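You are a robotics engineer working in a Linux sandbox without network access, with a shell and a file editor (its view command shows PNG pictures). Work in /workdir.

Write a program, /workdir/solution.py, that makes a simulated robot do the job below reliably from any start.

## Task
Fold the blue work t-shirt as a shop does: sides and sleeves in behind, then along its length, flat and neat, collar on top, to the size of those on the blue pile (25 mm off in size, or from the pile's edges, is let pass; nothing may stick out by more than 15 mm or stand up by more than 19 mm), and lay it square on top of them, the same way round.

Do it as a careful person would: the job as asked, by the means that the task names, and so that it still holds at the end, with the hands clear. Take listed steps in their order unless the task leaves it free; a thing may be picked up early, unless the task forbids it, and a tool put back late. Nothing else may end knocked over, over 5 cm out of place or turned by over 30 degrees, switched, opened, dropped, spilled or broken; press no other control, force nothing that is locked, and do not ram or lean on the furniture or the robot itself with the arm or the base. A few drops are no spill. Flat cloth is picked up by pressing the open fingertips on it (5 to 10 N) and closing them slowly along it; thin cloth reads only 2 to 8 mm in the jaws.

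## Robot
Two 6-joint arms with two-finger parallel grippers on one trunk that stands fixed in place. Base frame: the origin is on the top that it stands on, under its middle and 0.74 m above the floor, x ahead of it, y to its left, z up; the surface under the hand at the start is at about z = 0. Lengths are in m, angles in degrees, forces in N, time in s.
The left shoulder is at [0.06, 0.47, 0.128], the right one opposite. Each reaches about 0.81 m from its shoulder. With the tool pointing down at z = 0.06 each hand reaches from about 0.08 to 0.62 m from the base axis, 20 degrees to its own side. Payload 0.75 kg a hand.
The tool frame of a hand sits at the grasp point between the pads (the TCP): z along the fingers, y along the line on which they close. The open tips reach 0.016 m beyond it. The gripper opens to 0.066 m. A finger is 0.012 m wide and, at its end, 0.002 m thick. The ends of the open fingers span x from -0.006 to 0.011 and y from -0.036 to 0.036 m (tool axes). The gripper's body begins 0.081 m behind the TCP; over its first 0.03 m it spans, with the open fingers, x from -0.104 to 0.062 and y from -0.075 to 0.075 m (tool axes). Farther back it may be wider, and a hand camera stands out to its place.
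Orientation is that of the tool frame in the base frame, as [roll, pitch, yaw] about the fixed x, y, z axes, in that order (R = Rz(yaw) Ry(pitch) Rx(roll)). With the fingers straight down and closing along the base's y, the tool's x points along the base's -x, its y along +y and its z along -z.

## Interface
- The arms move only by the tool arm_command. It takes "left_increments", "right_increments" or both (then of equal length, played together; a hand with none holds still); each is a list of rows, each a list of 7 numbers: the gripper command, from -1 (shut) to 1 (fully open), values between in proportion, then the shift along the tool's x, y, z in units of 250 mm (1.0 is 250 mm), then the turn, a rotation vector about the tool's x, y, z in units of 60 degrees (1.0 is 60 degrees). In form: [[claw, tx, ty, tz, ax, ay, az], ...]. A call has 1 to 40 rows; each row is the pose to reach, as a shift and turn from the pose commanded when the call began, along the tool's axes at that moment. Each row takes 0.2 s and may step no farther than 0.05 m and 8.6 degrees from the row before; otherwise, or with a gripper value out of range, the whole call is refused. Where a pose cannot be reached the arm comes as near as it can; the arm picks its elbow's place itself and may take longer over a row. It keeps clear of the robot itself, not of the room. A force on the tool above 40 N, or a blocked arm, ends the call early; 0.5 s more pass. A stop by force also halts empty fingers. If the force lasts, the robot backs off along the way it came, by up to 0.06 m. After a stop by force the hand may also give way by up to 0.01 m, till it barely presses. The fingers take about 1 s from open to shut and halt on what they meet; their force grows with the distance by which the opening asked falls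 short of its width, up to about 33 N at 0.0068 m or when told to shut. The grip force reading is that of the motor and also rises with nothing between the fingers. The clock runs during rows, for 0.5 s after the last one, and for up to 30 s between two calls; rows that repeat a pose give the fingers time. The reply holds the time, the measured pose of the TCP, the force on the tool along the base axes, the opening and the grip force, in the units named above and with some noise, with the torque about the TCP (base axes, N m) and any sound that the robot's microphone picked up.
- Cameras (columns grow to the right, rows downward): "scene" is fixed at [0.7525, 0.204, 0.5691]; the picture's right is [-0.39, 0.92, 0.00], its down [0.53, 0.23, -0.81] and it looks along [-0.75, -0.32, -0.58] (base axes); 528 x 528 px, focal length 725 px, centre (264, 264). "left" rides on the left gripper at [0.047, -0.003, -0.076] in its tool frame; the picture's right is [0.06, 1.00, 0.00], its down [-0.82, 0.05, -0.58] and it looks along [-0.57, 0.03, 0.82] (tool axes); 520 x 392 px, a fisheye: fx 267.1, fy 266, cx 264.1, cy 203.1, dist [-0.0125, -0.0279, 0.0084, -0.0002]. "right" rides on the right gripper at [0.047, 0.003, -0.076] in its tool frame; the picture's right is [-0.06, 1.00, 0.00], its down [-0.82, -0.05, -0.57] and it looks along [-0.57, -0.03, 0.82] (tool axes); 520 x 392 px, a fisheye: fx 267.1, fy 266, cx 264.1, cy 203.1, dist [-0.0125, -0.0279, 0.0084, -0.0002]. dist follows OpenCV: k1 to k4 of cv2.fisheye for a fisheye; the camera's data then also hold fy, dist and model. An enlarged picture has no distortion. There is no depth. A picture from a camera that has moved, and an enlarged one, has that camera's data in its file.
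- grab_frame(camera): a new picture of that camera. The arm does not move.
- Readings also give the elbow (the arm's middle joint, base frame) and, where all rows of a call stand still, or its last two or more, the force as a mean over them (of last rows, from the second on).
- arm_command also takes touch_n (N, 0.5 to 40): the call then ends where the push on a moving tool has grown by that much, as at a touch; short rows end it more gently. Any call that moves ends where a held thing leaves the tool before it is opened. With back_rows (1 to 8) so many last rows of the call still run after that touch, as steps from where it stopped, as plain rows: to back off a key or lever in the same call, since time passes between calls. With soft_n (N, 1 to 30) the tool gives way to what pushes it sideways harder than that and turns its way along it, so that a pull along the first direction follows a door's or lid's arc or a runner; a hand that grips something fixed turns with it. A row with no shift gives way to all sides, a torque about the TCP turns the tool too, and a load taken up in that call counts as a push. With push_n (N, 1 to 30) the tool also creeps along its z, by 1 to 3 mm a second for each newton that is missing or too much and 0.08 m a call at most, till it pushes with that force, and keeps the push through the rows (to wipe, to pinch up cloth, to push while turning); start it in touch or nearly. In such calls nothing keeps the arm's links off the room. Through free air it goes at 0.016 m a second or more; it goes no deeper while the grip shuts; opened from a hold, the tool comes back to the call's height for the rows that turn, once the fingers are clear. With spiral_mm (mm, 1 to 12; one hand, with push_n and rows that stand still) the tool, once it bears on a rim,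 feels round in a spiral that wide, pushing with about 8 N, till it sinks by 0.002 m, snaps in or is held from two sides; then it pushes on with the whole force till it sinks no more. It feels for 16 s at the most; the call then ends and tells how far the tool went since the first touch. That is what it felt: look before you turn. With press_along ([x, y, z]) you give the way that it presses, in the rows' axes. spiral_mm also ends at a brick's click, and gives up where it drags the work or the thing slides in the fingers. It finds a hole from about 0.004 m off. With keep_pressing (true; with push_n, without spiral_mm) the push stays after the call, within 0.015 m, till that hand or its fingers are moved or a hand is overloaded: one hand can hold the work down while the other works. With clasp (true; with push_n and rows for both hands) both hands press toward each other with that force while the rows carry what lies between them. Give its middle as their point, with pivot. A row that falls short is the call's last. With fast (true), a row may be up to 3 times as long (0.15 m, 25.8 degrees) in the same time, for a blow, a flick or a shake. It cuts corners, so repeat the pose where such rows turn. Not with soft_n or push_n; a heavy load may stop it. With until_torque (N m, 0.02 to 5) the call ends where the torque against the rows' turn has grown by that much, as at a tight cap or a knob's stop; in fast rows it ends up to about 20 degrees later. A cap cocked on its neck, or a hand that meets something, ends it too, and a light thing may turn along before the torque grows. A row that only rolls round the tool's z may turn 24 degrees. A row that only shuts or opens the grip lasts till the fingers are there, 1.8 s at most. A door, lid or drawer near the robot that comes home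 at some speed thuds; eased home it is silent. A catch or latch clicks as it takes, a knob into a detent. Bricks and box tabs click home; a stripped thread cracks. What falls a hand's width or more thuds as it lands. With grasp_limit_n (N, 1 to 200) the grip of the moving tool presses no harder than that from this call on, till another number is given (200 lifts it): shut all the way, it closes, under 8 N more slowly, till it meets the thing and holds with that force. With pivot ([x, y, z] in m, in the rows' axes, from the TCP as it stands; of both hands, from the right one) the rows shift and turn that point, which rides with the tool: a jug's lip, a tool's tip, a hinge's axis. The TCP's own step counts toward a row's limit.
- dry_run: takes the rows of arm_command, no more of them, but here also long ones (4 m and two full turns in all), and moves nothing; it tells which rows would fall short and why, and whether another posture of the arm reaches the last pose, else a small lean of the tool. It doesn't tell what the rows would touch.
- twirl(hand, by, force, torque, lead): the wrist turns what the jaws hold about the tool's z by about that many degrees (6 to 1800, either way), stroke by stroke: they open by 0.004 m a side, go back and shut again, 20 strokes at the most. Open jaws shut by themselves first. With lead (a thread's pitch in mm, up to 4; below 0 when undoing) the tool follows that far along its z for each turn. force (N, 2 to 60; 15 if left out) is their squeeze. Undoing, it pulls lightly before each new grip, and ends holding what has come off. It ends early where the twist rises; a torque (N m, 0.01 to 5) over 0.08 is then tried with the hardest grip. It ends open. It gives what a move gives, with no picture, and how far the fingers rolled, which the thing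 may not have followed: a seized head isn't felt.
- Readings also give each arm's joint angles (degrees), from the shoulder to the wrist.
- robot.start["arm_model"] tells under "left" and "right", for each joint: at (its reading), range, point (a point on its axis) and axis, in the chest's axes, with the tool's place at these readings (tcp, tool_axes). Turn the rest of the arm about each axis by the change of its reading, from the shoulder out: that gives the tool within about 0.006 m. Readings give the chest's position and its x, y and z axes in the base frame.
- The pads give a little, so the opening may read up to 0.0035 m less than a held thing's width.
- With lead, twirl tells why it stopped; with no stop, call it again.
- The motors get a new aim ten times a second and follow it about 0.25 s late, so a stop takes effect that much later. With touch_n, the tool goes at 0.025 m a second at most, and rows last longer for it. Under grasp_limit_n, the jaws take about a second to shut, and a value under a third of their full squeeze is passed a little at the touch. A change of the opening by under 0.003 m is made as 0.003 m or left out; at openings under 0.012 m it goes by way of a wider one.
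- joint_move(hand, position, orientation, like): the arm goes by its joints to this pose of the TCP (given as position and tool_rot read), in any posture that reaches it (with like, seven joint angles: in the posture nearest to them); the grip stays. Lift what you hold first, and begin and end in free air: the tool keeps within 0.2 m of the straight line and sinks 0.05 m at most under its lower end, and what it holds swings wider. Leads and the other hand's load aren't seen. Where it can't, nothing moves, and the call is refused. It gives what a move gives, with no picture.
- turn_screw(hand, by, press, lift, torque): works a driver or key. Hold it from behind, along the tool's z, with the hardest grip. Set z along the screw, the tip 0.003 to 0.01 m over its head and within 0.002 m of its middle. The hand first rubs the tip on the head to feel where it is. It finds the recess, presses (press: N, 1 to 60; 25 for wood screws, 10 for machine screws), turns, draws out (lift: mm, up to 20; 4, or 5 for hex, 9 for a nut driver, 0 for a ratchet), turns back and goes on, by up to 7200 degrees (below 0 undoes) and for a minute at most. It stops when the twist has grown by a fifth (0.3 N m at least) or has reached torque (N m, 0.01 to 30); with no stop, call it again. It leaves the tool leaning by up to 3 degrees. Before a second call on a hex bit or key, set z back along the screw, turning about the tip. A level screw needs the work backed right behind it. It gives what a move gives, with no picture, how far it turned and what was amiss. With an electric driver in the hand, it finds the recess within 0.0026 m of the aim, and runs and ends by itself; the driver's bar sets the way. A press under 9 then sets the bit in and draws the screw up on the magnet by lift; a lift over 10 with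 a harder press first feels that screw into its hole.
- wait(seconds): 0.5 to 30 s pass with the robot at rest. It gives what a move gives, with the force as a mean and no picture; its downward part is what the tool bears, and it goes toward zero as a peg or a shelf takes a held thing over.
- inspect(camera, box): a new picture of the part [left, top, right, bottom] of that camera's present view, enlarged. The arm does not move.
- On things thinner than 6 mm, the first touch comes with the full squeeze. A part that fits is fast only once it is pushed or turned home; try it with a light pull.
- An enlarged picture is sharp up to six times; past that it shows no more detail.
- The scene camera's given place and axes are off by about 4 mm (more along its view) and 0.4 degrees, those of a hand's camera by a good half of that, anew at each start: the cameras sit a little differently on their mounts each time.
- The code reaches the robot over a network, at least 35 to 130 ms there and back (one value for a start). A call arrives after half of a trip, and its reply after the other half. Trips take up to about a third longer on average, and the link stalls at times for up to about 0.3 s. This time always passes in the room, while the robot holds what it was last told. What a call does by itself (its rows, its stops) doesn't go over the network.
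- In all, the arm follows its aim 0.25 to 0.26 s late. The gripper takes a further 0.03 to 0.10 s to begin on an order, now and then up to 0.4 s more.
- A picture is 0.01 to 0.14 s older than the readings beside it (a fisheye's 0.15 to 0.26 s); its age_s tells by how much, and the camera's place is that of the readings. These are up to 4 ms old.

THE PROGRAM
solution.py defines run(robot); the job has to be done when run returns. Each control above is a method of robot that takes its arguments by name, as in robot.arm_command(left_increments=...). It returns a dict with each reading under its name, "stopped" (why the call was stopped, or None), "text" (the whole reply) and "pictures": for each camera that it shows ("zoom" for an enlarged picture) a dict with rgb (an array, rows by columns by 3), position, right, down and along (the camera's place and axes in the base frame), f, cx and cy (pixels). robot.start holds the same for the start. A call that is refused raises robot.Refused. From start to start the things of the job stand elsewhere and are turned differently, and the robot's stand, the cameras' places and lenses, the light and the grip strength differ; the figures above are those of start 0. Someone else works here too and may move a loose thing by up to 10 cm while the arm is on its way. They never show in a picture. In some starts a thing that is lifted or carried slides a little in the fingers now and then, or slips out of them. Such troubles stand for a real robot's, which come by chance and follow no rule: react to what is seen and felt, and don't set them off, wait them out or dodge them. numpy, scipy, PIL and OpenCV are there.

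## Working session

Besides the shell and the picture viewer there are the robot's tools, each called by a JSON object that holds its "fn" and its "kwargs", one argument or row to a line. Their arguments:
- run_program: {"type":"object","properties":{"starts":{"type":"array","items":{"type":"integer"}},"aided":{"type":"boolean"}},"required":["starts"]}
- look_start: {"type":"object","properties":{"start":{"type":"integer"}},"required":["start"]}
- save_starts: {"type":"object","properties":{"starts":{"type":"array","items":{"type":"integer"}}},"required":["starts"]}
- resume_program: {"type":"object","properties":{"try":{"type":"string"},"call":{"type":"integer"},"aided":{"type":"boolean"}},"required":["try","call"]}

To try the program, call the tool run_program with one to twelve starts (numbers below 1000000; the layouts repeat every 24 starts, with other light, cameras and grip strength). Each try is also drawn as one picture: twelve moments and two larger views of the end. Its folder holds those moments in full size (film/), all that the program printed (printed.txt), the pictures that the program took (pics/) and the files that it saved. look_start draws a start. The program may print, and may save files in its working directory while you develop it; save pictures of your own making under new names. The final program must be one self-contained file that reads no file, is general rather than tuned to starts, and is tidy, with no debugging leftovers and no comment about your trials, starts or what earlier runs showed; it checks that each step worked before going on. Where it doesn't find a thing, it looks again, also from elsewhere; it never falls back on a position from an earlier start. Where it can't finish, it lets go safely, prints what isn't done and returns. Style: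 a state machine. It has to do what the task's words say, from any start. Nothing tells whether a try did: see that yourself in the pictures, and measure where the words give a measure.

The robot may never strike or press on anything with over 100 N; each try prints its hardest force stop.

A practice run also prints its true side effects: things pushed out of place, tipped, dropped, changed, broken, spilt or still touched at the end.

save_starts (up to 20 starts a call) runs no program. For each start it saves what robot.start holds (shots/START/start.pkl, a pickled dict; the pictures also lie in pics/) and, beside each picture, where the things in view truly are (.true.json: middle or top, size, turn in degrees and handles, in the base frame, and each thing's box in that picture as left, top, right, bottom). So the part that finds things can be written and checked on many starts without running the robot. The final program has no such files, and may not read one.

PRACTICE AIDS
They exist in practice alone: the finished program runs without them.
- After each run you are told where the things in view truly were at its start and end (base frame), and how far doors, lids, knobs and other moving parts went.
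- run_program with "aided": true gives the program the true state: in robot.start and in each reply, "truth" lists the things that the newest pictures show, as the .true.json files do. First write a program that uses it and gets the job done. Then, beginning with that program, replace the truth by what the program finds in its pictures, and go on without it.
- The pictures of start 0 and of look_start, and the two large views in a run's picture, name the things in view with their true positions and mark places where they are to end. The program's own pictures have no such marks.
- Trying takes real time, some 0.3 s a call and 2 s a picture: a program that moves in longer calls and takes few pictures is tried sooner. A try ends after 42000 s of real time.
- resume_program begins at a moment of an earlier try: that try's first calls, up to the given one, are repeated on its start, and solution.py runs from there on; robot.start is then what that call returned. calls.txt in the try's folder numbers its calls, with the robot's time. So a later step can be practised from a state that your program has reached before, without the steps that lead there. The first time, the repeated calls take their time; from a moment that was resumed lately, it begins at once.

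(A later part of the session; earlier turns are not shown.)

```bash
cd /workdir && head -c 29000 dev/job.py
```

```text
from motion import *


# ----------------------------------------------------------------- looking

def area(x_range, y_range):
    return Grid(x_range, y_range, 0.025).xy.reshape(-1, 2)


def around(points, margin):
    return area(*zip(np.min(points, 0) - margin, np.max(points, 0) + margin))


class Scout:
    """Looks at parts of the table with the hand cameras."""

    SURVEY = ((0.27, 0.38, 0.33, 20, 0), (0.38, 0.22, 0.27, 75, 0), (0.24, 0.20, 0.32, -15, 0),
              (0.26, 0.22, 0.18, -50, 24), (0.42, 0.18, 0.20, -125, 0), (0.32, 0.23, 0.40, -100, 0),
              (0.44, 0.40, 0.26, -85, 0), (0.48, 0.40, 0.17, -150, 0), (0.32, 0.40, 0.40, -55, 0),
              (0.46, 0.40, 0.24, 100, 0))

    def __init__(self, hands):
        self.hands = hands
        self.y_range = -0.45, 0.45

    def survey(self, higher):
        """Views of the whole table from many postures of both arms."""
        views = []
        for x, y, z, yaw, lean in self.SURVEY:
            self.hands.move({hand: arm.reaching((x, -arm.sign * y, z + higher), -arm.sign * yaw, least=lean)
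                             for hand, arm in self.hands.arm.items()}, rest=1, openings=dict.fromkeys(HANDS, OPEN))
            views += [self.hands.look(hand) for hand in HANDS]
        return views

    def scan(self, points, height):
        """Views that show the points from nearly above, taken with the free hands side by side."""
        stands = [(hand, at(xy, height), yaw) for hand in self.hands.free() for arm in [self.hands.arm[hand]]
                  for xy in Grid((0.22, 0.53), (-0.6, 0.61), 0.06).xy.reshape(-1, 2) for yaw in (-90, -45, 0, 45, 90)
                  if self.y_range[0] < xy[1] < self.y_range[1] and xy[1] * arm.sign < 0.1 and arm.radius(xy) > 0.25
                  and arm.room(at(xy, height + 0.016), tool(yaw)) > 11]
        shown = np.array([self._shows(tip, yaw, points) for _, tip, yaw in stands])
        views, unseen = [], shown.any(0)
        while True:
            stop = {hand: (self.hands.tip(hand), None) for hand in HANDS if self.hands.holds(hand)}
            seconds = np.array([2 + max(norm(tip - self.hands.tip(hand)) / 0.24,
                                        abs(yaw - heading(-self.hands.pose(hand)[1][:, 0])) / 42)
                                for hand, tip, yaw in stands])
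            looking = {}
            while len(stop) < len(HANDS):
                gain = (shown & unseen).sum(1) * [self._fits(hand, tip, stop) for hand, tip, _ in stands]
                best = int((gain / seconds).argmax())
                if gain[best] <= 0.03 * len(points):
                    break
                hand, tip, yaw = stands[best]
                stop[hand] = looking[hand] = tip, tool(yaw)
                unseen &= ~shown[best]
            if not looking:
                return views
            aside = {hand: self.hands.parked(hand) for hand in HANDS
                     if hand not in stop and not self._fits(hand, self.hands.tip(hand), stop)}
            self.hands.move({**looking, **aside}, rest=1, openings=dict.fromkeys(looking, OPEN))
            views += [self.hands.look(hand) for hand in looking]

    def _fits(self, hand, tip, others):
        return hand not in others and all(self.hands.arm[hand].sign * (place[1] - tip[1]) > 0.29
                                          for place, _ in others.values())

    @staticmethod
    def _shows(tip, yaw, points):
        """The points that lie in the band beneath the camera or in the gap between the fingers."""
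        ahead, aside = ((points - tip[:2] + 0.047 * direction(yaw)) @ rot_z(yaw)[:2, :2]).T / (tip[2] + 0.08)
        return (ahead > -0.07) & ((ahead < 0.42) & (np.abs(aside) < 0.85) | (ahead < 0.8) & (np.abs(aside) < 0.22))

    def find(self, what, finder, points):
        """Runs a finder on views of the points; looks again from other heights and more widely."""
        for height, margin in ((0.29, 0), (0.33, 0.08), (0.22, 0.2)):
            found = finder(self.scan(around(points, margin) if margin else points, height))
            if found is not None:
                return found
        raise Failed(f"{what} was not found")


# --------------------------------------------------------------------- job

class Job:
    """The state machine. Each state does one step, checks it and returns the next state."""

    WORK_X, WORK_Y = (0.365, 0.385), -0.025
    FIRST, BITE, LIFT, INSET, TAUT, BACK, LOW = 0.04, 0.045, 0.05, 0.04, 0.006, 0.42, 0.3

    def __init__(self, robot):
        self.hands = Hands(robot)
        self.arm = self.hands.arm
        self.scout = Scout(self.hands)
        self.pile = self.home = None
        self.shoulder = self.corner = self.heap = self.flat = self.strip = None

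    def run(self):
        state, visits = self.survey, {}
        try:
            while state is not None:
                visits[state] = visits.get(state, 0) + 1
                if visits[state] > 4:
                    raise Failed(f"the step '{state.__name__}' did not work")
                note(self, state.__name__)
                state = state()
        except Failed as failure:
            print("Not done:", failure)
            self.hands.let_go()
        self.hands.park(*HANDS)
        self.hands.move({LEFT: self.arm[LEFT].reaching((0.25, -0.02, 0.4))})

    # States

    def survey(self):
        views = []
        for higher in (0.0, 0.03):
            views += self.scout.survey(higher)
            if Calibration(list(self.arm.values()), views).solve() >= 80:
                break
        self.home = self.pile = discover_pile(Chart(views, ON_PILE))
        if self.pile is None:
            return self.survey
        chart = Chart(views, ON_TABLE)
        table_end = right_end_of_table(chart)
        self.scout.y_range = table_end + 0.12, max(self.pile.centre[1] + 0.05, 0.45)
        if not self.read_heap(chart):
            self.scout.find("the shirt", lambda views: self.read_heap(Chart(views, ON_TABLE)),
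                            area((0.15, 0.62), (table_end, self.pile.centre[1])))
        note(self, "pile", vars(self.pile), table_end)
        return self.slide_heap if self.arm[LEFT].radius(self.corner) > 0.73 else self.pick_up

    def slide_heap(self):
        """The right hand slides the heap's broad end to where the left one can reach its corner."""
        way = unit(self.arm[LEFT].shoulder[:2] - self.corner)
        shift = way * (self.arm[LEFT].radius(self.corner) - 0.68)
        start = self.corner + 0.05 * unit(way + self.heap.inward(self.corner))
        self.hands.make_way(RIGHT, [start, start + shift])
        self.hands.slide(RIGHT, start, start + shift)
        self.find_ends(self.shoulder + shift / 4, self.corner + shift)
        return self.slide_heap if self.arm[LEFT].radius(self.corner) > 0.74 else self.pick_up

    def pick_up(self):
        """Takes the shirt by a shoulder and the hem corner below it, and rests that corner on the pile."""
        inward = self.heap.inward(self.shoulder)
        shoulder = self.shoulder + 0.012 * inward
        corner = self.corner + 0.019 * self.heap.inward(self.corner)
        if not self.hands.pinch({LEFT: (corner, self.arm[LEFT].reaching(at(corner, 0), spare=26)[1]),
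                                 RIGHT: (shoulder, self.arm[RIGHT].reaching(at(shoulder, 0), heading(-inward))[1])},
                                opening=0.05):
            self.find_ends(self.shoulder, self.corner)
            return self.pick_up
        rest = self.resting_place(self.pile)
        self.hands.carry(self.both(at(corner - [0.03, 0], 0.15), at(shoulder - [0.03, 0], 0.15)),
                         {LEFT: self.arm[LEFT].reaching(at(rest - [0, 0.14], 0.27)), **self.escort(self.pile)},
                         {LEFT: self.arm[LEFT].reaching(at(rest - [0, 0.06], PILE_HEIGHT + 0.06))},
                         {LEFT: self.arm[LEFT].reaching(at(rest, PILE_HEIGHT + 0.012))})
        self.hands.grip({LEFT: 0.04})
        self.hands.move({LEFT: self.arm[LEFT].reaching(at(rest + [0, 0.03], 0.14))})
        note(self, "rested")
        return self.fetch_pile

    def fetch_pile(self):
        """Pushes the pile, with the hem corner on it, to where both hands can reach over it."""
        for _ in range(6):
            self.find_pile()
            ahead = self.pile.centre[1] - self.WORK_Y
            if ahead < 0.015 and abs(self.pile.heading) < 6 or ahead < -0.02:
                return self.spread
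            goal = np.clip(self.pile.centre[0], *self.WORK_X), min(self.WORK_Y, self.pile.centre[1] - 0.025)
            self.push_pile(self.pile.moved(goal, 0), 0.022, self.escort)
            if not self.hands.holds(RIGHT):
                raise Failed("the shoulder was lost from the hand")
        raise Failed("the pile could not be pushed within reach")

    def spread(self):
        """Hangs the shirt from the shoulder and the hem corner, and lays it face up across the pile."""
        for inside in (0.012, 0.035, 0.06):
            corner = self.resting_place(self.pile) - [0, inside]
            if self.hands.pinch({LEFT: (corner, self.arm[LEFT].reaching(at(corner, PILE_HEIGHT), spare=26)[1])},
                                floor=PILE_HEIGHT, opening=0.05):
                break
        else:
            raise Failed("the hem corner could not be taken again")
        hem_y = self.pile.centre[1] + 0.28
        top_y = hem_y - SHOULDER_TO_CORNER + inside - 0.012
        self.hands.carry(self.both((0.36, corner[1] + 0.05, 0.25), (0.4, top_y - 0.03, 0.45)),
                         self.both((0.45, hem_y, 0.57), (0.47, top_y, 0.55)),
                         self.both((0.55, hem_y, 0.56), (0.56, top_y, 0.52)), rest=2)
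        note(self, "up")
        self.hands.carry(self.both((0.55, hem_y - 0.005, 0.52), (0.55, top_y, 0.44)),
                         self.both((0.21, hem_y - 0.007, 0.21), (0.25, top_y, 0.13)),
                         self.both((0.19, hem_y - 0.007, 0.1), (0.23, top_y, 0.07)), step=0.04)
        self.hands.grip(dict.fromkeys(HANDS, 0.046))
        self.hands.move(self.both((0.21, hem_y + 0.02, 0.19), (0.25, top_y - 0.02, 0.18)))
        self.find_flat(area((0.28, 0.62), (top_y - 0.13, hem_y + 0.07)))
        return self.fold_sides

    def fold_sides(self):
        """Hangs the shirt along the far side's fold, then lays it back and forth so the near side goes under."""
        width = self.pile.width + 0.006
        shoulder, hem = self.flat.fold_line(width)
        down = unit(hem - shoulder)
        shoulder, hem, yaw = shoulder + 0.015 * down, hem - 0.015 * down, heading(down)
        note(self, "side", shoulder, hem)
        if not self.hands.pinch({LEFT: (hem, self.arm[LEFT].reaching(at(hem, 0), yaw - 180, yaw - 180, spare=26)[1]),
                                 RIGHT: (shoulder, tool(yaw))}, opening=0.045):
            self.find_flat(around([shoulder, hem], 0.14))
            return self.fold_sides
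        span = SHOULDER_TO_HEM - 0.03
        hem_y, near = 0.215, 0.175

        def stop(x, z, slack=0.0):
            return {LEFT: self.arm[LEFT].reaching((x, hem_y - slack / 2, z), -90),
                    RIGHT: self.arm[RIGHT].reaching((x, hem_y - span + slack / 2, z), 90)}

        self.hands.carry(stop(0.44, 0.13, 0.03), stop(0.38, 0.35, 0.01), stop(0.37, 0.53), rest=2)
        note(self, "hang2")
        self.hands.carry(stop(0.37, 0.49), stop(near, width + 0.027), step=0.03, rest=2)
        note(self, "turn")
        self.hands.carry(stop(near + 0.155, 0.178), stop(near + 0.286, 0.045), stop(near + 0.296, 0.015, 0.025), step=0.03)
        self.hands.grip(dict.fromkeys(HANDS, 0.03))
        self.hands.move(stop(near + 0.31, 0.14, 0.01))
        self.find_strip(area((0.15, 0.57), (hem_y - span - 0.08, hem_y + 0.04)))
        return self.fold_and_lay

    def fold_and_lay(self):
        """Hangs the strip along the fold across it, and lays it on the pile from the collar on."""
        across = self.strip.heading + 90
        middle = self.strip.point(self.pile.length / 2 + 0.027, 0)
        note(self, "strip", vars(self.strip), vars(self.pile), middle)

        def grips(inset):
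            pair = self.pair(middle, self.strip.width / 2 - inset, across, PILE_HEIGHT)
            return {hand: (tip[:2], axes) for hand, (tip, axes) in pair.items()}

        self.hands.move(self.pair(middle, self.strip.width / 2, across, 0.18))
        if not self.hands.pinch(grips(self.FIRST), floor=PILE_HEIGHT + 0.004, opening=self.BITE, force=9):
            self.hands.park(*HANDS)
            self.find_strip(around(np.r_[self.strip.corners(), self.pile.corners()], 0.06))
            return self.fold_and_lay
        self.hands.take_ridge(grips(self.FIRST), grips(self.INSET), PILE_HEIGHT + 0.004, self.LIFT)
        if min(self.hands.opening(hand) for hand in HANDS) < 0.0052:
            self.hands.take_ridge(grips(self.INSET), grips(self.INSET), PILE_HEIGHT + 0.004, self.LIFT)
        half = norm((self.hands.tip(LEFT) - self.hands.tip(RIGHT))[:2]) / 2 + self.TAUT

        def over_pile(before_fold, z, turn=0):
            return self.pair(self.pile.point(self.pile.length / 2 - before_fold, -0.008), half,
                             self.pile.heading + 90 + turn, PILE_HEIGHT + z)

        self.hands.carry(self.pair(middle, half - self.TAUT / 2, across, 0.15),
                         self.pair(middle + [-0.015, 0], half, across - 5, 0.27),
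                         over_pile(0.235, 0.32, 72), over_pile(0.26, 0.37, 58), over_pile(0.29, 0.38, 40),
                         over_pile(0.33, 0.38, 20), over_pile(self.BACK - 0.04, 0.38), over_pile(self.BACK, 0.35),
                         step=0.035, rest=2)
        note(self, "hang3")
        self.hands.carry(over_pile(self.BACK, self.LOW), over_pile(self.BACK - 0.03, self.LOW - 0.03),
                         over_pile(0.2, 0.145), over_pile(0.05, 0.022), over_pile(0.036, 0.01), step=0.03, rest=1)
        note(self, "down")
        self.hands.grip(dict.fromkeys(HANDS, 0.02))
        self.hands.move(over_pile(-0.005, 0.028), over_pile(-0.012, 0.05), over_pile(0.0, 0.1), step=0.03)
        note(self, "laid")
        return self.pat_down

    def pat_down(self):
        """Presses the fold and the side edges flat."""
        end, side = self.pile.length / 2 - 0.018, self.pile.width / 2 - 0.022
        spots = [(end, side, -side / 3), (end, side / 3, -side)]
        spots += [(end - back, side, -side) for back in (0.08, 0.17, 0.26)]
        self.hands.pat([{hand: (tip[:2], axes) for hand, (tip, axes) in self.pair(
            self.pile.point(along, (left + right) / 2), (left - right) / 2, self.pile.heading + 90, 0.1).items()}
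            for along, left, right in spots], PILE_HEIGHT + 0.014)
        self.hands.move(self.pair(self.pile.centre, 0.18, 90, 0.25))
        note(self, "patted")
        self.scout.scan(around(self.pile.corners(), 0.04), 0.29)
        return self.return_pile

    def return_pile(self):
        """Pushes the pile back to where it was."""
        goal = self.clear_of_foot(self.home.moved(self.home.centre, np.clip(self.home.heading, -6, 6)))
        for _ in range(7):
            self.push_pile(goal, 0.04)
            self.find_pile(ON_SHIRT)
            if norm(self.pile.centre - self.home.centre) < 0.033 and abs(self.pile.heading - self.home.heading) < 22:
                note(self, "end")
                return None
        raise Failed("the pile could not be pushed back to its place")

    # Poses of the hands

    def both(self, left, right):
        return {LEFT: self.arm[LEFT].reaching(left), RIGHT: self.arm[RIGHT].reaching(right)}

    def pair(self, middle, half, line, z):
        """Both hands on a fold, leaning away from each other; for reach they roll about the fold and no other way."""
        rolls = [Rotation.from_rotvec(at(direction(line), 0) * roll, degrees=True).as_matrix()
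                 for roll in sorted(range(-60, 61, 2), key=abs)]
        return {hand: self.arm[hand].first_in_reach(at(middle - half * direction(inward), z),
                                                    [roll @ tool(inward, tilt, inward) for roll in rolls], 8)
                for hand, inward, tilt in ((LEFT, line - 180, 26), (RIGHT, line, 12))}

    @staticmethod
    def resting_place(pile):
        return pile.point(-0.04, 0.01)

    def escort(self, pile):
        """Where the right hand holds the shoulder, with some slack, while the hem corner rests on the pile."""
        corner = self.resting_place(pile)
        y = np.clip(corner[1] - 0.48, -0.4, 0.09)
        rise = np.sqrt(max((SHOULDER_TO_CORNER - 0.07) ** 2 - (corner[1] - y) ** 2, 0.01))
        return {RIGHT: self.arm[RIGHT].reaching((0.35, y, PILE_HEIGHT + min(rise, 0.36)))}

    def clear_of_foot(self, box):
        """The box, moved ahead as far as it takes to stay off the left arm's foot."""
        def room(box):
            whole = box.length / 2 + 0.03, box.width / 2 + 0.01
            return norm(np.maximum(np.abs(box.own(self.arm[LEFT].shoulder[:2])) - whole, 0))

        while room(box) < min(room(self.home) + 0.01, 0.11):
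            box = box.moved(box.centre + [0.002, 0], box.heading)
        return box

    def push_pile(self, goal, *how):
        """One push toward a goal, on a way that keeps clear of the left arm's foot."""
        way = goal.centre - self.pile.centre
        way *= min(1, Push.LONGEST / norm(way))
        for part in (0.4, 0.6, 0.8, 1.0):
            passing = goal.moved(self.pile.centre + way * part, self.pile.heading * (1 - part) + goal.heading * part)
            way[0] += (self.clear_of_foot(passing).centre[0] - passing.centre[0]) / part
        note(self, "push", self.pile.centre, self.pile.heading, self.pile.centre + way, goal.heading)
        self.pile = self.hands.push(self.pile, goal.moved(self.pile.centre + way, goal.heading), *how)
        note(self, "plan", self.pile.centre, self.pile.heading)

    # Finding things again

    def read_heap(self, chart):
        self.heap = largest_cloth(chart, self.pile)
        ends = self.heap and ends_of_heap(self.heap)
        if ends:
            self.shoulder, self.corner = ends
        return ends

    def find_ends(self, shoulder, corner):
        def finder(views):
            heap = largest_cloth(Chart(views, ON_TABLE), self.pile)
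            ends = heap and [nearest_corner(heap, point, 0.06) for point in (shoulder, corner)]
            return (heap, *ends) if ends and all(end is not None for end in ends) else None

        points = around([shoulder, corner], 0.1)
        self.heap, self.shoulder, self.corner = self.scout.find("the shirt's shoulder or corner", finder, points)

    def find_flat(self, points):
        def finder(views):
            outline = largest_cloth(Chart(views, ON_TABLE))
            flat = outline and FlatShirt(outline)
            return flat if flat and flat.is_spread() else None

        self.flat = self.scout.find("a spread shirt", finder, points)

    def find_strip(self, points):
        def finder(views):
            strip = find_strip(Chart(views, ON_TABLE), self.pile)
            if strip is not None:
                whole = Box(strip.centre, strip.heading, 2 * NECK_TO_CORNER, strip.width)
                self.pile = track_box(Chart(views, ON_PILE), self.pile, whole) or self.pile
            return strip

        self.strip = self.scout.find("the shirt with its sides folded in", finder, points)

    def find_pile(self, height=ON_PILE):
        ends = [self.pile.point(along, left) for along in np.linspace(0.4, 1.15, 5) * self.pile.length / 2
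                for left in np.linspace(-1.15, 1.15, 7) * self.pile.width / 2]
        self.pile = self.scout.find("the pile", lambda views: track_box(Chart(views, height), self.pile),
                                    np.array(ends))


def run(robot):
    Job(robot).run()
```

```bash
cd /workdir && cat dev/devtail.py dev/build.py dev/variants.py dev/res.py dev/fz.py dev/height.py dev/sc.py; cat solution.py; ls runs/027_start579 | head -100
```

```text
import sys; sys.path.insert(0,'/workdir/dev')
from rec import *
def zoom(r,p,size):
    c=r.start['pictures']['scene']; d=np.subtract(p,c['position']); k=c['f']/(d@c['along']); u,v=c['cx']+k*(d@c['right']),c['cy']+k*(d@c['down']); s=min(k*size,263)
    u,v=np.clip([u,v],s,527-s)
    try: r.inspect(camera='scene',box=[int(u-s),int(v-s),int(u+s),int(v+s)])
    except Exception as e: log('zoom',e)
_flat=Job.find_flat
def find_flat(job,points):
    r=job.hands.robot
    if 'shirt' not in r.truth: return _flat(job,points)
    o=largest_cloth(Chart(job.scout.scan(points,.29),ON_TABLE)); job.flat=f=FlatShirt(o); r.scene(); N=r.truth['shirt']['neck']; P=o.points
    k=np.flatnonzero((P[:,0]>N[0]+.02)&(P[:,0]<N[0]+.095)); best=int(k[P[k,1].argmin()])
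    log('   neck found',f.neck is not None and P[f.neck],'truth',P[best],f.is_spread())
    if f.neck is None or norm(P[f.neck]-P[best])>.03: f.neck=best
Job.find_flat=find_flat
def note(job,tag,*a):
    hands=getattr(job,'hands',job); r=hands.robot; real='fake' not in os.getcwd()
    if tag=='hover':
        if real:
            old=r.tag; r.tag='hover'
            for h in HANDS:
                if hands.tip(h)[2]<.1: hands.look(h)
            r.tag=old
        return
    r.tag=tag.replace('_','')
    if tag in('ridge','regrip','hang3','down') and real:
        for h in HANDS: hands.look(h)
        zoom(r,(.36,-.05,.05) if tag!='hang3' else (.15,-.03,.22),.17 if tag in('ridge','regrip') else .26)
    if tag in('laid','patted') and real: zoom(r,(.37,-.03,.06),.25)
    if tag in('ridge','regrip'): return
    log('##',tag,*[{k:np.round(v,3).tolist() for k,v in x.items()} if isinstance(x,dict) else np.round(x,3) for x in a])
    if tag in('up','rested','hang2','turn','hang3','laid','patted','end','fold_sides','fold_and_lay','spread','pick_up','push') and real:
        r.scene()
        if tag in('push','laid','end','spread','fold_and_lay','patted'): log('   slabs',*[(r.truth[k]['centre'],r.truth[k]['yaw']) for k in('top','low') if k in r.truth])
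    if tag=='patted' and real:
        r.tag='sweep'; c=job.pile.centre
        for h,spots in((RIGHT,((-.1,-.09),(.03,-.1),(.15,-.09),(.13,0))),(LEFT,((-.1,.09),(.03,.1),(.15,.09),(0,0)))):
            hands.make_way(h,[c])
            for d in spots:
                hands.move({h:job.arm[h].reaching(at(c+d,.23),0,spare=8)},rest=1,openings={h:OPEN}); hands.look(h)
        r.tag='patted'
    pickle.dump(({k:v for k,v in vars(job).items() if k in('shoulder','corner','heap','flat') and type(v).__name__=='ndarray'},{k:vars(v) for k,v in vars(job).items() if type(v).__name__=='Box'},job.hands.aim,job.hands.claw,{h:(a.offsets,a.mount) for h,a in job.arm.items()},job.scout.y_range),open(f's{r.n:03d}_{tag}.pk','wb'))
def run(robot):
    robot=Rec(robot); job=Job(robot); robot.hands=job.hands; exec(open('/workdir/dev/variants.py').read(),dict(globals(),job=job,n=START())); job.run()
"""python dev/build.py [dev] -> solution.py"""
import re,sys
dev=len(sys.argv)>1
parts=[open(f'/workdir/dev/{n}.py').read() for n in('core','find','motion','job')]
s=parts[0]+''.join('\n\n'+re.sub(r'^from \w+ import \*\n+','',p) for p in parts[1:])
if dev: s+='\n\n'+open('/workdir/dev/devtail.py').read()
else: s=re.sub(r'^ *note\(self.*\n','',s,flags=re.M)
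open('/workdir/solution.py','w').write(s); print(len(s.split('\n')),'lines')
K='FIRST BITE LIFT INSET TAUT BACK LOW'.split()
V={530:(.04,.045,.04,.04,.006,.42,.30),531:(.025,.045,.04,.04,.006,.40,.32),539:(.04,.066,.04,.04,.003,.42,.30),
554:(.03,.045,.07,.03,.006,.42,.30),555:(.025,.066,.07,.05,.006,.42,.30),563:(.05,.045,.07,.05,.009,.40,.32),
578:(.03,.066,.04,.03,.009,.40,.32),579:(.04,.045,.07,.04,.009,.42,.30),587:(.02,.045,.07,.04,.006,.42,.30),
528:(.05,.066,.04,.05,.006,.42,.30),535:(.02,.045,.04,.02,.006,.42,.30),541:(.035,.035,.10,.035,.006,.42,.30)}
for k,v in zip(K,V.get(n,V[int(os.environ.get('VAR',535))])): setattr(job,k,v)
log('variant',*[getattr(job,k) for k in K])
"""python dev/res.py runs : key numbers"""
import sys,re; sys.path.insert(0,'/workdir/dev')
from data import *
def truth_at(run,tag):
    T={}
    for p in pics(run,tag,('scene',)+HANDS):
        for t in p.get('truth') or []: T['shirt' if 'neck' in t else ('top' if t['centre'][2]>.02 else 'low') if 'folded' in t['name'] else t['name']]=t
    return T
def result(run,tags='patted,sweep'):
    V,T=views(run,tags)
    if not V or 'top' not in T: return ''
    B=Box(T['top']['centre'][:2],T['top']['yaw']-90,.372,.286); s=T['shirt']
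    o=largest_cloth(Chart(V,.05)); P=B.own(o.cells); out=''
    for a in(-.11,-.05,.03,.13):
        k=abs(P[:,0]-a)<.004; out+=' %d|%d'%(P[k,1].min()*1e3,P[k,1].max()*1e3) if k.any() else ' -'
    f=lambda p:'(%d,%d)'%tuple(B.own(np.array(p[:2]))*1e3)
    return f"sides{out} len {P[:,0].min()*1e3:.0f}|{P[:,0].max()*1e3:.0f} N{f(s['neck'])} own {''.join(map(f,s['own_corners']))} quad {''.join(map(f,s['corners']))} top {s['top_z']}"
if __name__=='__main__':
  for run in runs(sys.argv[1]):
    L=open(run+'/log.txt').read(); print('==',name(run),*re.findall('variant (.*)',L),open(run+'/printed.txt').read().strip()[:80])
    w=[''.join(f'{h}{float(x)*1e3:.1f}' for h,x in re.findall(r'([LR])\[.*?\] F\[.*?\] w([\d.]+)',l) if float(x)<.012) for l in re.findall(r'\] (?:strip|ridge|regrip|hang3) (.*)',L)]
    print('   pinch',*[x for x in w if x],'| strip',*re.findall(r"## strip .*?'width': ([\d.]+)",L),'| laid top',*re.findall(r'truth laid .* top ([\d.]+)',L))
    m=re.search(r'truth foldandlay own (.*) N (.*) open .* corners (.*)',L)
    if m: print('   strip own',*['(%d,%d)'%(p[0]*1e3,p[1]*1e3) for p in eval(m[1])+[eval(m[2])]],'quad',*['(%d,%d)'%(p[0]*1e3,p[1]*1e3) for p in eval(m[3])])
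    print('  ',result(run))
"""python dev/fz.py runs tags cols w x0 x1 y0 y1 z : fused hand-camera orthos"""
import sys; sys.path.insert(0,'/workdir/dev')
from data import *
a=sys.argv[1:]; r=[float(x) for x in a[4:]]; w=int(a[3]); res=(r[3]-r[2])/w; ims=[];L=[]
for run in runs(a[0]):
    for tag in a[1].split(','):
        V,T=views(run,tag)
        if V: ims.append(cam.grid(np.clip(fuse(V,Grid(r[:2],r[2:4],res),r[4])*1.25,0,255).astype(np.uint8),r[:2],r[2:4],res,list(T.values()))); L.append(name(run)+' '+tag)
sheet(ims,'/workdir/viz/s.png',int(a[2]),w,L)
"""python dev/height.py runs tags cols [z0] : fused ortho + plane-sweep heights"""
import sys; sys.path.insert(0,'/workdir/dev')
from data import *
def heights(V,xr,yr,zs,res=.001,win=17):
    G=Grid(xr,yr,res); S=[]
    for z in zs:
        s=0;w=0;q=0;w2=0
        for v in V:
            a,m=v.from_above(G,z); g=np.log(a.astype(np.float32).sum(-1)+30); g=cv2.GaussianBlur(g,(0,0),1)-cv2.GaussianBlur(g,(0,0),5)
            g=g/np.sqrt(cv2.GaussianBlur(g*g,(0,0),7)+1e-5); p=v.pose()[0]; d=np.sqrt(((G.xy-p[:2])**2).sum(-1)+(p[2]-z)**2)
            k=(shrink(m,8)*((p[2]-z)/d)**4).astype(np.float32); s=s+k*g; w=w+k; q=q+(k*g)**2; w2=w2+k*k
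        S.append(cv2.GaussianBlur(s*s-q,(0,0),win/3)/(cv2.GaussianBlur(w*w-w2,(0,0),win/3)+1e-4))
    S=np.array(S); return G,np.array(zs)[S.argmax(0)],S.max(0)
def picture(V,xr,yr,z0,T=None):
    G,Z,C=heights(V,xr,yr,np.arange(z0-.004,z0+.054,.002),win=27); M=shrink(grow(Chart(V,z0+.012,G).share>.5,15),19)
    im=cv2.applyColorMap(np.clip((Z-z0)/.05*255,0,255).astype(np.uint8),cv2.COLORMAP_TURBO)[...,::-1].copy(); im[~M|(C<.08)]//=4
    print('height pct',np.percentile(Z[M&(C>.15)]-z0,[5,25,50,75,95,99]),'conf',np.median(C[M]))
    return np.hstack([cam.grid(np.clip(fuse(V,G,z0+.018)*1.3,0,255).astype(np.uint8),xr,yr,.001,T),cam.grid(im,xr,yr,.001)])
if __name__=='__main__':
    rows=[];L=[]
    for r in runs(sys.argv[1]):
        for tag in sys.argv[2].split(','):
            V,T=views(r,tag)
            if V: rows.append(picture(V,(.15,.59),(-.23,.19),float(sys.argv[4]) if len(sys.argv)>4 else .039,list(T.values()))); L.append(r.split('/')[-1]+' '+tag)
    sheet(rows,'/workdir/viz/s.png',int(sys.argv[3]),rows[0].shape[1],L)
"""python dev/sc.py runs tags cols w [cam]: raw pictures sheet"""
import sys; sys.path.insert(0,'/workdir/dev')
from data import *
a=sys.argv[1:]; ims=[];L=[]
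for run in runs(a[0]):
    for tag in a[1].split(','):
        for p in pics(run,tag,tuple(a[4].split(',')) if len(a)>4 else ('scene',)):
            ims.append(p['rgb']); L.append(f"{name(run)} {tag} {p['n']}")
sheet(ims,'/workdir/viz/s.png',int(a[2]),int(a[3]),L)
import time
def run(robot):
    t=time.time()
    for _ in range(10): robot.grab_frame(camera='scene')
    print(round(t%10000,1), round(time.time()%10000,1))
calls.txt
film
film.png
hist.pkl
log.txt
p001_survey_left.pkl
p002_survey_right.pkl
p003_survey_left.pkl
p004_survey_right.pkl
p005_survey_left.pkl
p006_survey_right.pkl
p007_survey_left.pkl
p008_survey_right.pkl
p009_survey_left.pkl
p010_survey_right.pkl
p011_survey_left.pkl
p012_survey_right.pkl
p013_survey_left.pkl
p014_survey_right.pkl
p015_survey_left.pkl
p016_survey_right.pkl
p017_survey_left.pkl
p018_survey_right.pkl
p019_survey_left.pkl
p020_survey_right.pkl
p021_slideheap_right.pkl
p022_slideheap_left.pkl
p023_slideheap_right.pkl
p024_pickup_scene.pkl
p025_hover_left.pkl
p026_hover_right.pkl
p027_rested_scene.pkl
p028_fetchpile_left.pkl
p029_push_scene.pkl
p030_hover_left.pkl
p031_plan_left.pkl
p032_plan_left.pkl
p033_push_scene.pkl
p034_hover_left.pkl
p035_plan_left.pkl
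p036_plan_left.pkl
p037_spread_scene.pkl
p038_hover_left.pkl
p039_up_scene.pkl
p040_up_right.pkl
p041_up_left.pkl
p042_up_right.pkl
p043_up_left.pkl
p044_up_right.pkl
p045_up_scene.pkl
p046_foldsides_scene.pkl
p047_hover_left.pkl
p048_hover_right.pkl
p049_hang2_scene.pkl
p050_turn_scene.pkl
p051_turn_right.pkl
p052_turn_left.pkl
p053_turn_right.pkl
p054_turn_left.pkl
p055_turn_right.pkl
p056_foldandlay_scene.pkl
p057_hover_left.pkl
p058_hover_right.pkl
p059_ridge_left.pkl
p060_ridge_right.pkl
p061_ridge_scene.pkl
p062_regrip_left.pkl
p063_regrip_right.pkl
p064_regrip_scene.pkl
p065_ridge_left.pkl
p066_ridge_right.pkl
p067_ridge_scene.pkl
p068_regrip_left.pkl
p069_regrip_right.pkl
p070_regrip_scene.pkl
p071_hang3_left.pkl
p072_hang3_right.pkl
p073_hang3_scene.pkl
p074_hang3_scene.pkl
p075_down_left.pkl
p076_down_right.pkl
p077_down_scene.pkl
p078_laid_scene.pkl
p079_laid_scene.pkl
p080_patted_scene.pkl
p081_patted_scene.pkl
p082_sweep_right.pkl
p083_sweep_right.pkl
p084_sweep_right.pkl
p085_sweep_right.pkl
p086_sweep_left.pkl
p087_sweep_left.pkl
p088_sweep_left.pkl
p089_sweep_left.pkl
p090_patted_left.pkl
p091_patted_right.pkl
p092_patted_left.pkl
p093_patted_right.pkl
p094_push_scene.pkl
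p095_hover_right.pkl
```

```bash
cd /workdir && cat runs/027_start579/calls.txt | cut -c1-150 | sed -n 1,140p; cut -c1-220 runs/027_start579/log.txt | tail -90
```

```text
1 1.6 s arm_command
2 1.7 s grab_frame
3 1.8 s grab_frame
4 4.0 s arm_command
5 4.1 s grab_frame
6 4.2 s grab_frame
7 7.3 s arm_command
8 7.4 s grab_frame
9 7.5 s grab_frame
10 9.3 s arm_command
11 9.4 s grab_frame
12 9.5 s grab_frame
13 12.3 s arm_command
14 12.4 s grab_frame
15 12.5 s grab_frame
16 14.4 s arm_command
17 14.5 s grab_frame
18 14.6 s grab_frame
19 16.6 s arm_command
20 16.7 s grab_frame
21 16.8 s grab_frame
22 19.3 s arm_command
23 19.4 s grab_frame
24 19.5 s grab_frame
25 22.7 s arm_command
26 22.8 s grab_frame
27 22.9 s grab_frame
28 27.8 s arm_command
29 27.9 s grab_frame
30 28.0 s grab_frame
31 46.7 s arm_command
32 49.4 s arm_command
33 50.4 s arm_command
34 51.8 s arm_command
35 55.1 s arm_command
36 55.3 s grab_frame
37 55.4 s grab_frame
38 56.6 s arm_command
39 56.7 s grab_frame
40 57.0 s grab_frame
41 59.6 s arm_command
42 59.8 s grab_frame
43 59.9 s grab_frame
44 60.9 s arm_command
45 66.5 s arm_command
46 70.7 s arm_command
47 72.4 s arm_command
48 73.4 s arm_command
49 73.5 s grab_frame
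50 75.4 s arm_command
51 75.6 s grab_frame
52 75.8 s grab_frame
53 79.0 s arm_command
54 79.1 s grab_frame
55 84.1 s arm_command
56 85.7 s arm_command
57 87.3 s arm_command
58 87.5 s grab_frame
59 91.9 s arm_command
60 92.0 s grab_frame
61 92.2 s grab_frame
62 96.8 s arm_command
63 96.9 s grab_frame
64 99.0 s arm_command
65 100.6 s arm_command
66 102.4 s arm_command
67 102.5 s grab_frame
68 107.0 s arm_command
69 107.1 s grab_frame
70 107.3 s grab_frame
71 111.1 s arm_command
72 111.2 s grab_frame
73 112.2 s arm_command
74 113.8 s arm_command
75 118.3 s arm_command
76 118.4 s grab_frame
77 122.6 s arm_command
78 125.0 s arm_command
79 126.2 s arm_command
80 128.3 s arm_command
81 128.4 s grab_frame
82 128.5 s grab_frame
83 130.0 s arm_command
84 130.1 s grab_frame
85 130.2 s grab_frame
86 131.7 s arm_command
87 131.8 s grab_frame
88 132.1 s grab_frame
89 132.2 s grab_frame
90 135.5 s arm_command
91 135.6 s grab_frame
92 135.7 s grab_frame
93 136.9 s arm_command
94 142.5 s arm_command
95 146.3 s arm_command
96 146.4 s grab_frame
97 149.7 s arm_command
98 149.8 s grab_frame
99 153.6 s arm_command
100 155.8 s arm_command
101 157.0 s arm_command
102 159.1 s arm_command
103 159.2 s grab_frame
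104 159.4 s grab_frame
105 161.5 s arm_command
106 161.6 s grab_frame
107 161.7 s grab_frame
108 163.2 s arm_command
109 163.3 s grab_frame
110 163.8 s grab_frame
111 169.2 s arm_command
112 170.8 s arm_command
113 170.9 s grab_frame
114 171.0 s grab_frame
115 172.0 s arm_command
116 177.6 s arm_command
117 179.7 s arm_command
118 182.1 s arm_command
119 182.2 s grab_frame
120 182.3 s grab_frame
121 182.5 s inspect
122 183.5 s arm_command
123 189.1 s arm_command
124 189.4 s grab_frame
125 189.5 s grab_frame
126 189.6 s inspect
127 191.7 s arm_command
128 193.1 s arm_command
129 193.2 s grab_frame
130 193.3 s grab_frame
131 193.4 s inspect
132 194.4 s arm_command
133 196.4 s arm_command
134 196.6 s grab_frame
135 196.7 s grab_frame
136 196.8 s inspect
137 202.7 s arm_command
138 202.8 s grab_frame
139 202.9 s grab_frame
140 203.0 s inspect
   neck found [ 0.353 -0.391] truth [ 0.351 -0.391] True
## fold_sides
   truth foldsides own [[0.512, 0.26, 0.011], [0.206, 0.228, 0.029], [0.179, -0.284, 0.001], [0.525, -0.238, 0.005]] N [0.279, -0.379, 0.002] open 0.7 top 0.063 corners [[0.545, -0.31, 0.023], [0.512, 0.26, 0.011], [0.16
## side [ 0.415 -0.35 ] [0.426 0.225]
[90 t=135.5 real=2190] side L[0.425 0.23  0.048] F[ 1 -1  2] w0.0447 R[ 0.416 -0.349  0.045] F[1 0 3] w0.0450 
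[93 t=136.9 real=2213] side L[0.427 0.228 0.019] F[-2  1 10] w0.0447 R[ 0.418 -0.349  0.018] F[-3  0 10] w0.0452 
[94 t=142.5 real=2414] side L[0.427 0.228 0.019] F[-4  2 11] w0.0039 R[ 0.418 -0.349  0.018] F[-2 -2  9] w0.0039 
[95 t=146.3 real=2513] side L[0.363 0.221 0.534] F[ 0  1 -7] w0.0039 R[ 0.36  -0.413  0.543] F[2 1 7] w0.0039 
## hang2
   truth hang2 own [[0.391, 0.23, 0.458], [0.369, 0.218, 0.166], [0.314, -0.318, 0.061], [0.408, -0.314, 0.339]] N [0.366, -0.441, 0.408] open 0.14 top 0.543 corners [[0.37, -0.46, 0.488], [0.391, 0.23, 0.458], [0.362, 0
[97 t=149.7 real=2578] hang2 L[0.177 0.217 0.327] F[ 4 -7  4] w0.0036 R[ 0.177 -0.417  0.328] F[4 2 2] w0.0039 
## turn
   truth turn own [[0.18, 0.231, 0.241], [0.274, 0.203, 0.002], [0.366, -0.316, 0.002], [0.211, -0.313, 0.117]] N [0.183, -0.439, 0.189] open 0.32 top 0.33 corners [[0.353, -0.338, 0.006], [0.287, 0.208, 0.002], [0.158, 
[99 t=153.6 real=2682] turn L[0.464 0.208 0.032] F[-8  4  1] w0.0039 R[ 0.466 -0.403  0.032] F[-7 -1  1] w0.0039 
[100 t=155.8 real=2746] turn L[0.465 0.206 0.032] F[ 5 -4  1] w0.0299 R[ 0.466 -0.403  0.032] F[-5 -1  2] w0.0299 
[101 t=157.0 real=2772] turn L[0.482 0.214 0.142] F[ 2 -1 -4] w0.0299 R[ 0.483 -0.412  0.145] F[ 2  1 -3] w0.0299 
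[102 t=159.1 real=2774] turn L[0.341 0.181 0.297] F[ 0 -1 -5] w0.0658 R[ 0.343 -0.241  0.303] F[-3 -4 -6] w0.0658 
[105 t=161.5 real=2777] turn L[0.221 0.065 0.308] F[-5 12 -8] w0.0658 R[ 0.225 -0.239  0.305] F[4 6 5] w0.0658 
[108 t=163.2 real=2779] turn R[ 0.343 -0.239  0.305] F[-5 -5 -6] w0.0658 
## fold_and_lay
   truth foldandlay own [[0.398, 0.217, 0.002], [0.3, 0.194, 0.002], [0.368, -0.311, 0.001], [0.306, -0.306, 0.013]] N [0.348, -0.438, 0.002] open 0.51 top 0.061 corners [[0.488, -0.412, 0.004], [0.475, 0.214, 0.009], [0
   slabs ([0.382, -0.027, 0.029], 92.0) ([0.367, -0.018, 0.009], 91.0)
## strip {'centre': [0.343, -0.281], 'heading': 90.349, 'length': 0.348, 'width': 0.264} {'centre': [0.388, -0.024], 'heading': 1.592, 'length': 0.348, 'width': 0.276} [ 0.342 -0.08 ]
[111 t=169.2 real=2785] strip L[ 0.209 -0.073  0.197] F[-2 16 -4] w0.0658 R[ 0.471 -0.085  0.186] F[-13 -10  -6] w0.0658 
[112 t=170.8 real=2786] strip L[ 0.247 -0.075  0.087] F[ 2 -7  2] w0.0447 R[ 0.431 -0.079  0.086] F[1 0 3] w0.0447 
[115 t=172.0 real=2804] strip L[ 0.249 -0.079  0.066] F[-1 -2  8] w0.0447 R[ 0.432 -0.077  0.058] F[ 6  5 12] w0.0447 
[116 t=177.6 real=3017] strip L[ 0.251 -0.079  0.066] F[ 0 -4  7] w0.0042 R[ 0.432 -0.075  0.058] F[5 6 9] w0.0057 
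[117 t=179.7 real=3090] strip L[ 0.249 -0.077  0.083] F[  1 -10   2] w0.0039 R[ 0.43  -0.078  0.078] F[6 6 2] w0.0055 
[118 t=182.1 real=3145] strip L[ 0.249 -0.077  0.083] F[  1 -10   2] w0.0598 R[ 0.43  -0.079  0.078] F[-10 -11  -3] w0.0603 
[122 t=183.5 real=3159] ridge L[ 0.25  -0.078  0.074] F[ 1 -7  2] w0.0598 R[ 0.432 -0.076  0.072] F[1 1 4] w0.0603 
[123 t=189.1 real=3307] ridge L[ 0.251 -0.077  0.075] F[ 1 -6  2] w0.0034 R[ 0.433 -0.078  0.062] F[-2 -3  0] w0.0065 
[127 t=191.7 real=3371] regrip L[ 0.248 -0.074  0.076] F[  3 -20   0] w0.0034 R[ 0.43  -0.08   0.075] F[4 4 0] w0.0060 
[128 t=193.1 real=3396] regrip L[ 0.248 -0.073  0.076] F[ 0 -5 -3] w0.0601 R[ 0.43  -0.081  0.077] F[-9 -9 -3] w0.0601 
[132 t=194.4 real=3412] ridge L[ 0.25  -0.081  0.087] F[-1 -1  4] w0.0601 R[ 0.433 -0.077  0.072] F[1 0 3] w0.0601 
[133 t=196.4 real=3454] ridge L[ 0.25  -0.08   0.083] F[ 0 -1  2] w0.0031 R[ 0.433 -0.077  0.072] F[1 0 2] w0.0047 
[137 t=202.7 real=3576] regrip L[0.144 0.063 0.399] F[  3 -12   9] w0.0029 R[ 0.148 -0.134  0.401] F[ 2 10  9] w0.0044 
## hang3
   truth hang3 own [[0.174, -0.14, 0.094], [0.202, 0.102, 0.057], [0.164, 0.057, 0.029], [0.135, -0.06, 0.124]] N [0.14, -0.071, 0.027] open 0.1 top 0.41 corners [[0.223, -0.182, 0.12], [0.214, 0.099, 0.063], [0.074, 0.1
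[142 t=208.0 real=3681] hang3 L[0.511 0.073 0.067] F[-14   7   3] w0.0029 R[ 0.519 -0.119  0.066] F[-15  -7   3] w0.0047 
## down
[146 t=209.5 real=3718] down L[0.516 0.079 0.063] F[-12   7  -1] w0.0200 R[ 0.525 -0.127  0.061] F[-11  -7   0] w0.0198 
[147 t=211.3 real=3748] down L[0.555 0.081 0.133] F[ 17 -11   2] w0.0200 R[ 0.562 -0.126  0.133] F[19 12  2] w0.0198 
## laid
   truth laid own [[0.251, -0.145, 0.044], [0.212, 0.103, 0.016], [0.186, 0.074, 0.011], [0.272, -0.039, 0.055]] N [0.186, -0.058, 0.012] open 0.35 top 0.074 corners [[0.546, -0.141, 0.063], [0.507, 0.096, 0.05], [0.199,
   slabs ([0.382, -0.027, 0.029], 92.0) ([0.367, -0.018, 0.009], 91.0)
## pat_down
[150 t=213.3 real=3750] patdown L[0.538 0.105 0.108] F[ 8 -4  2] w0.0239 R[ 0.538 -0.054  0.109] F[-12 -10  -3] w0.0239 
[151 t=219.7 real=3835] patdown L[0.278 0.095 0.107] F[ 0  0 -6] w0.0239 R[ 0.286 -0.145  0.105] F[ 1  1 -4] w0.0239 
[152 t=221.3 real=3839] patdown L[0.385 0.164 0.264] F[-8  4 -4] w0.0239 R[ 0.388 -0.205  0.263] F[-6 -4 -4] w0.0239 
## patted
   truth patted own [[0.251, -0.145, 0.044], [0.212, 0.103, 0.016], [0.186, 0.074, 0.011], [0.272, -0.039, 0.055]] N [0.187, -0.058, 0.012] open 0.35 top 0.072 corners [[0.543, -0.144, 0.059], [0.507, 0.096, 0.051], [0.1
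   slabs ([0.382, -0.027, 0.029], 92.0) ([0.367, -0.018, 0.009], 91.0)
[155 t=224.6 real=3841] sweep L[0.319 0.422 0.315] F[ 5 -1  1] w0.0239 
[156 t=227.6 real=3843] sweep R[ 0.291 -0.116  0.244] F[-4 -5 -4] w0.0658 
[158 t=229.1 real=3845] sweep R[ 0.419 -0.126  0.243] F[-10 -11  -8] w0.0658 
[160 t=230.6 real=3846] sweep R[ 0.539 -0.118  0.242] F[-12  -9  -6] w0.0658 
[162 t=231.9 real=3848] sweep R[ 0.513 -0.027  0.244] F[2 3 4] w0.0658 
[164 t=234.7 real=3850] sweep R[ 0.323 -0.423  0.319] F[6 1 4] w0.0658 
[165 t=237.1 real=3852] sweep L[0.29  0.068 0.246] F[-6 11 -6] w0.0658 
[167 t=238.6 real=3853] sweep L[0.42  0.084 0.248] F[-10  12  -7] w0.0658 
[169 t=240.2 real=3855] sweep L[0.537 0.077 0.243] F[-10  10  -4] w0.0658 
[171 t=241.9 real=3856] sweep L[ 0.388 -0.016  0.242] F[-8 13 -6] w0.0658 
[173 t=243.9 real=3858] patted L[0.225 0.059 0.3  ] F[ 3 -8  3] w0.0658 R[ 0.401 -0.242  0.306] F[-8 -6 -6] w0.0658 
[176 t=246.2 real=3861] patted L[0.343 0.184 0.303] F[  8 -10   7] w0.0658 R[ 0.402 -0.241  0.305] F[-8 -6 -6] w0.0658 
## return_pile
## push [ 0.388 -0.024] 1.592 [0.378 0.275] 6.0
   truth push own [[0.251, -0.145, 0.044], [0.212, 0.103, 0.016], [0.186, 0.074, 0.011], [0.272, -0.039, 0.055]] N [0.187, -0.058, 0.012] open 0.35 top 0.072 corners [[0.543, -0.144, 0.059], [0.507, 0.096, 0.051], [0.198
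   slabs ([0.382, -0.027, 0.029], 92.0) ([0.367, -0.018, 0.009], 91.0)
[180 t=248.4 real=3864] push L[0.32  0.422 0.318] F[ 7 -2  4] w0.0658 
[181 t=253.0 real=3867] push R[ 0.384 -0.212  0.055] F[1 0 3] w0.0658 
[183 t=258.3 real=3923] push R[0.386 0.118 0.016] F[ -7 -11   3] w0.0658 
[184 t=260.1 real=3932] push R[0.394 0.076 0.146] F[ 2  2 -5] w0.0658 
## plan [0.378 0.275] 4.602
[185 t=263.6 real=3935] plan L[0.456 0.366 0.306] F[-10   3  -7] w0.0658 R[ 0.324 -0.422  0.312] F[ 1  0 -4] w0.0658 
[187 t=265.8 real=3937] plan L[0.458 0.305 0.307] F[-7  3 -5] w0.0658 
## push [0.374 0.253] 8.558 [0.377 0.295] 6.0
   truth push own [[0.248, 0.145, 0.044], [0.198, 0.391, 0.016], [0.173, 0.362, 0.011], [0.264, 0.252, 0.055]] N [0.181, 0.23, 0.012] open 0.34 top 0.072 corners [[0.539, 0.159, 0.059], [0.493, 0.397, 0.051], [0.182, 0.4
   slabs ([0.374, 0.269, 0.029], 95.0) ([0.358, 0.262, 0.009], 94.0)
[190 t=267.9 real=3939] push L[0.32  0.424 0.319] F[ 6 -2  5] w0.0658 
[191 t=271.8 real=3942] push R[0.325 0.058 0.051] F[0 1 2] w0.0658 
[193 t=274.3 real=3961] push R[0.311 0.137 0.027] F[0 0 3] w0.0658 
[194 t=275.9 real=3979] push R[0.319 0.095 0.149] F[ 1  2 -4] w0.0658 
## plan [0.377 0.295] 5.839
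[195 t=279.4 real=3981] plan L[0.456 0.366 0.308] F[-10   4  -8] w0.0658 R[ 0.323 -0.421  0.314] F[ 0  1 -4] w0.0658 
[197 t=281.6 real=3983] plan L[0.457 0.306 0.308] F[-12   5  -9] w0.0658 
## end
   truth end own [[0.244, 0.173, 0.044], [0.211, 0.422, 0.016], [0.183, 0.395, 0.011], [0.267, 0.279, 0.055]] N [0.183, 0.263, 0.011] open 0.34 top 0.072 corners [[0.536, 0.169, 0.059], [0.506, 0.409, 0.051], [0.199, 0.4
   slabs ([0.378, 0.289, 0.029], 91.0) ([0.361, 0.285, 0.009], 90.0)
[200 t=283.8 real=3986] end L[0.32  0.423 0.318] F[ 5 -1  4] w0.0658 R[ 0.323 -0.421  0.314] F[-1  1 -4] w0.0658 
[201 t=286.4 real=3988] end L[ 0.25  -0.01   0.411] F[ -4  10 -10] w0.0658 
```

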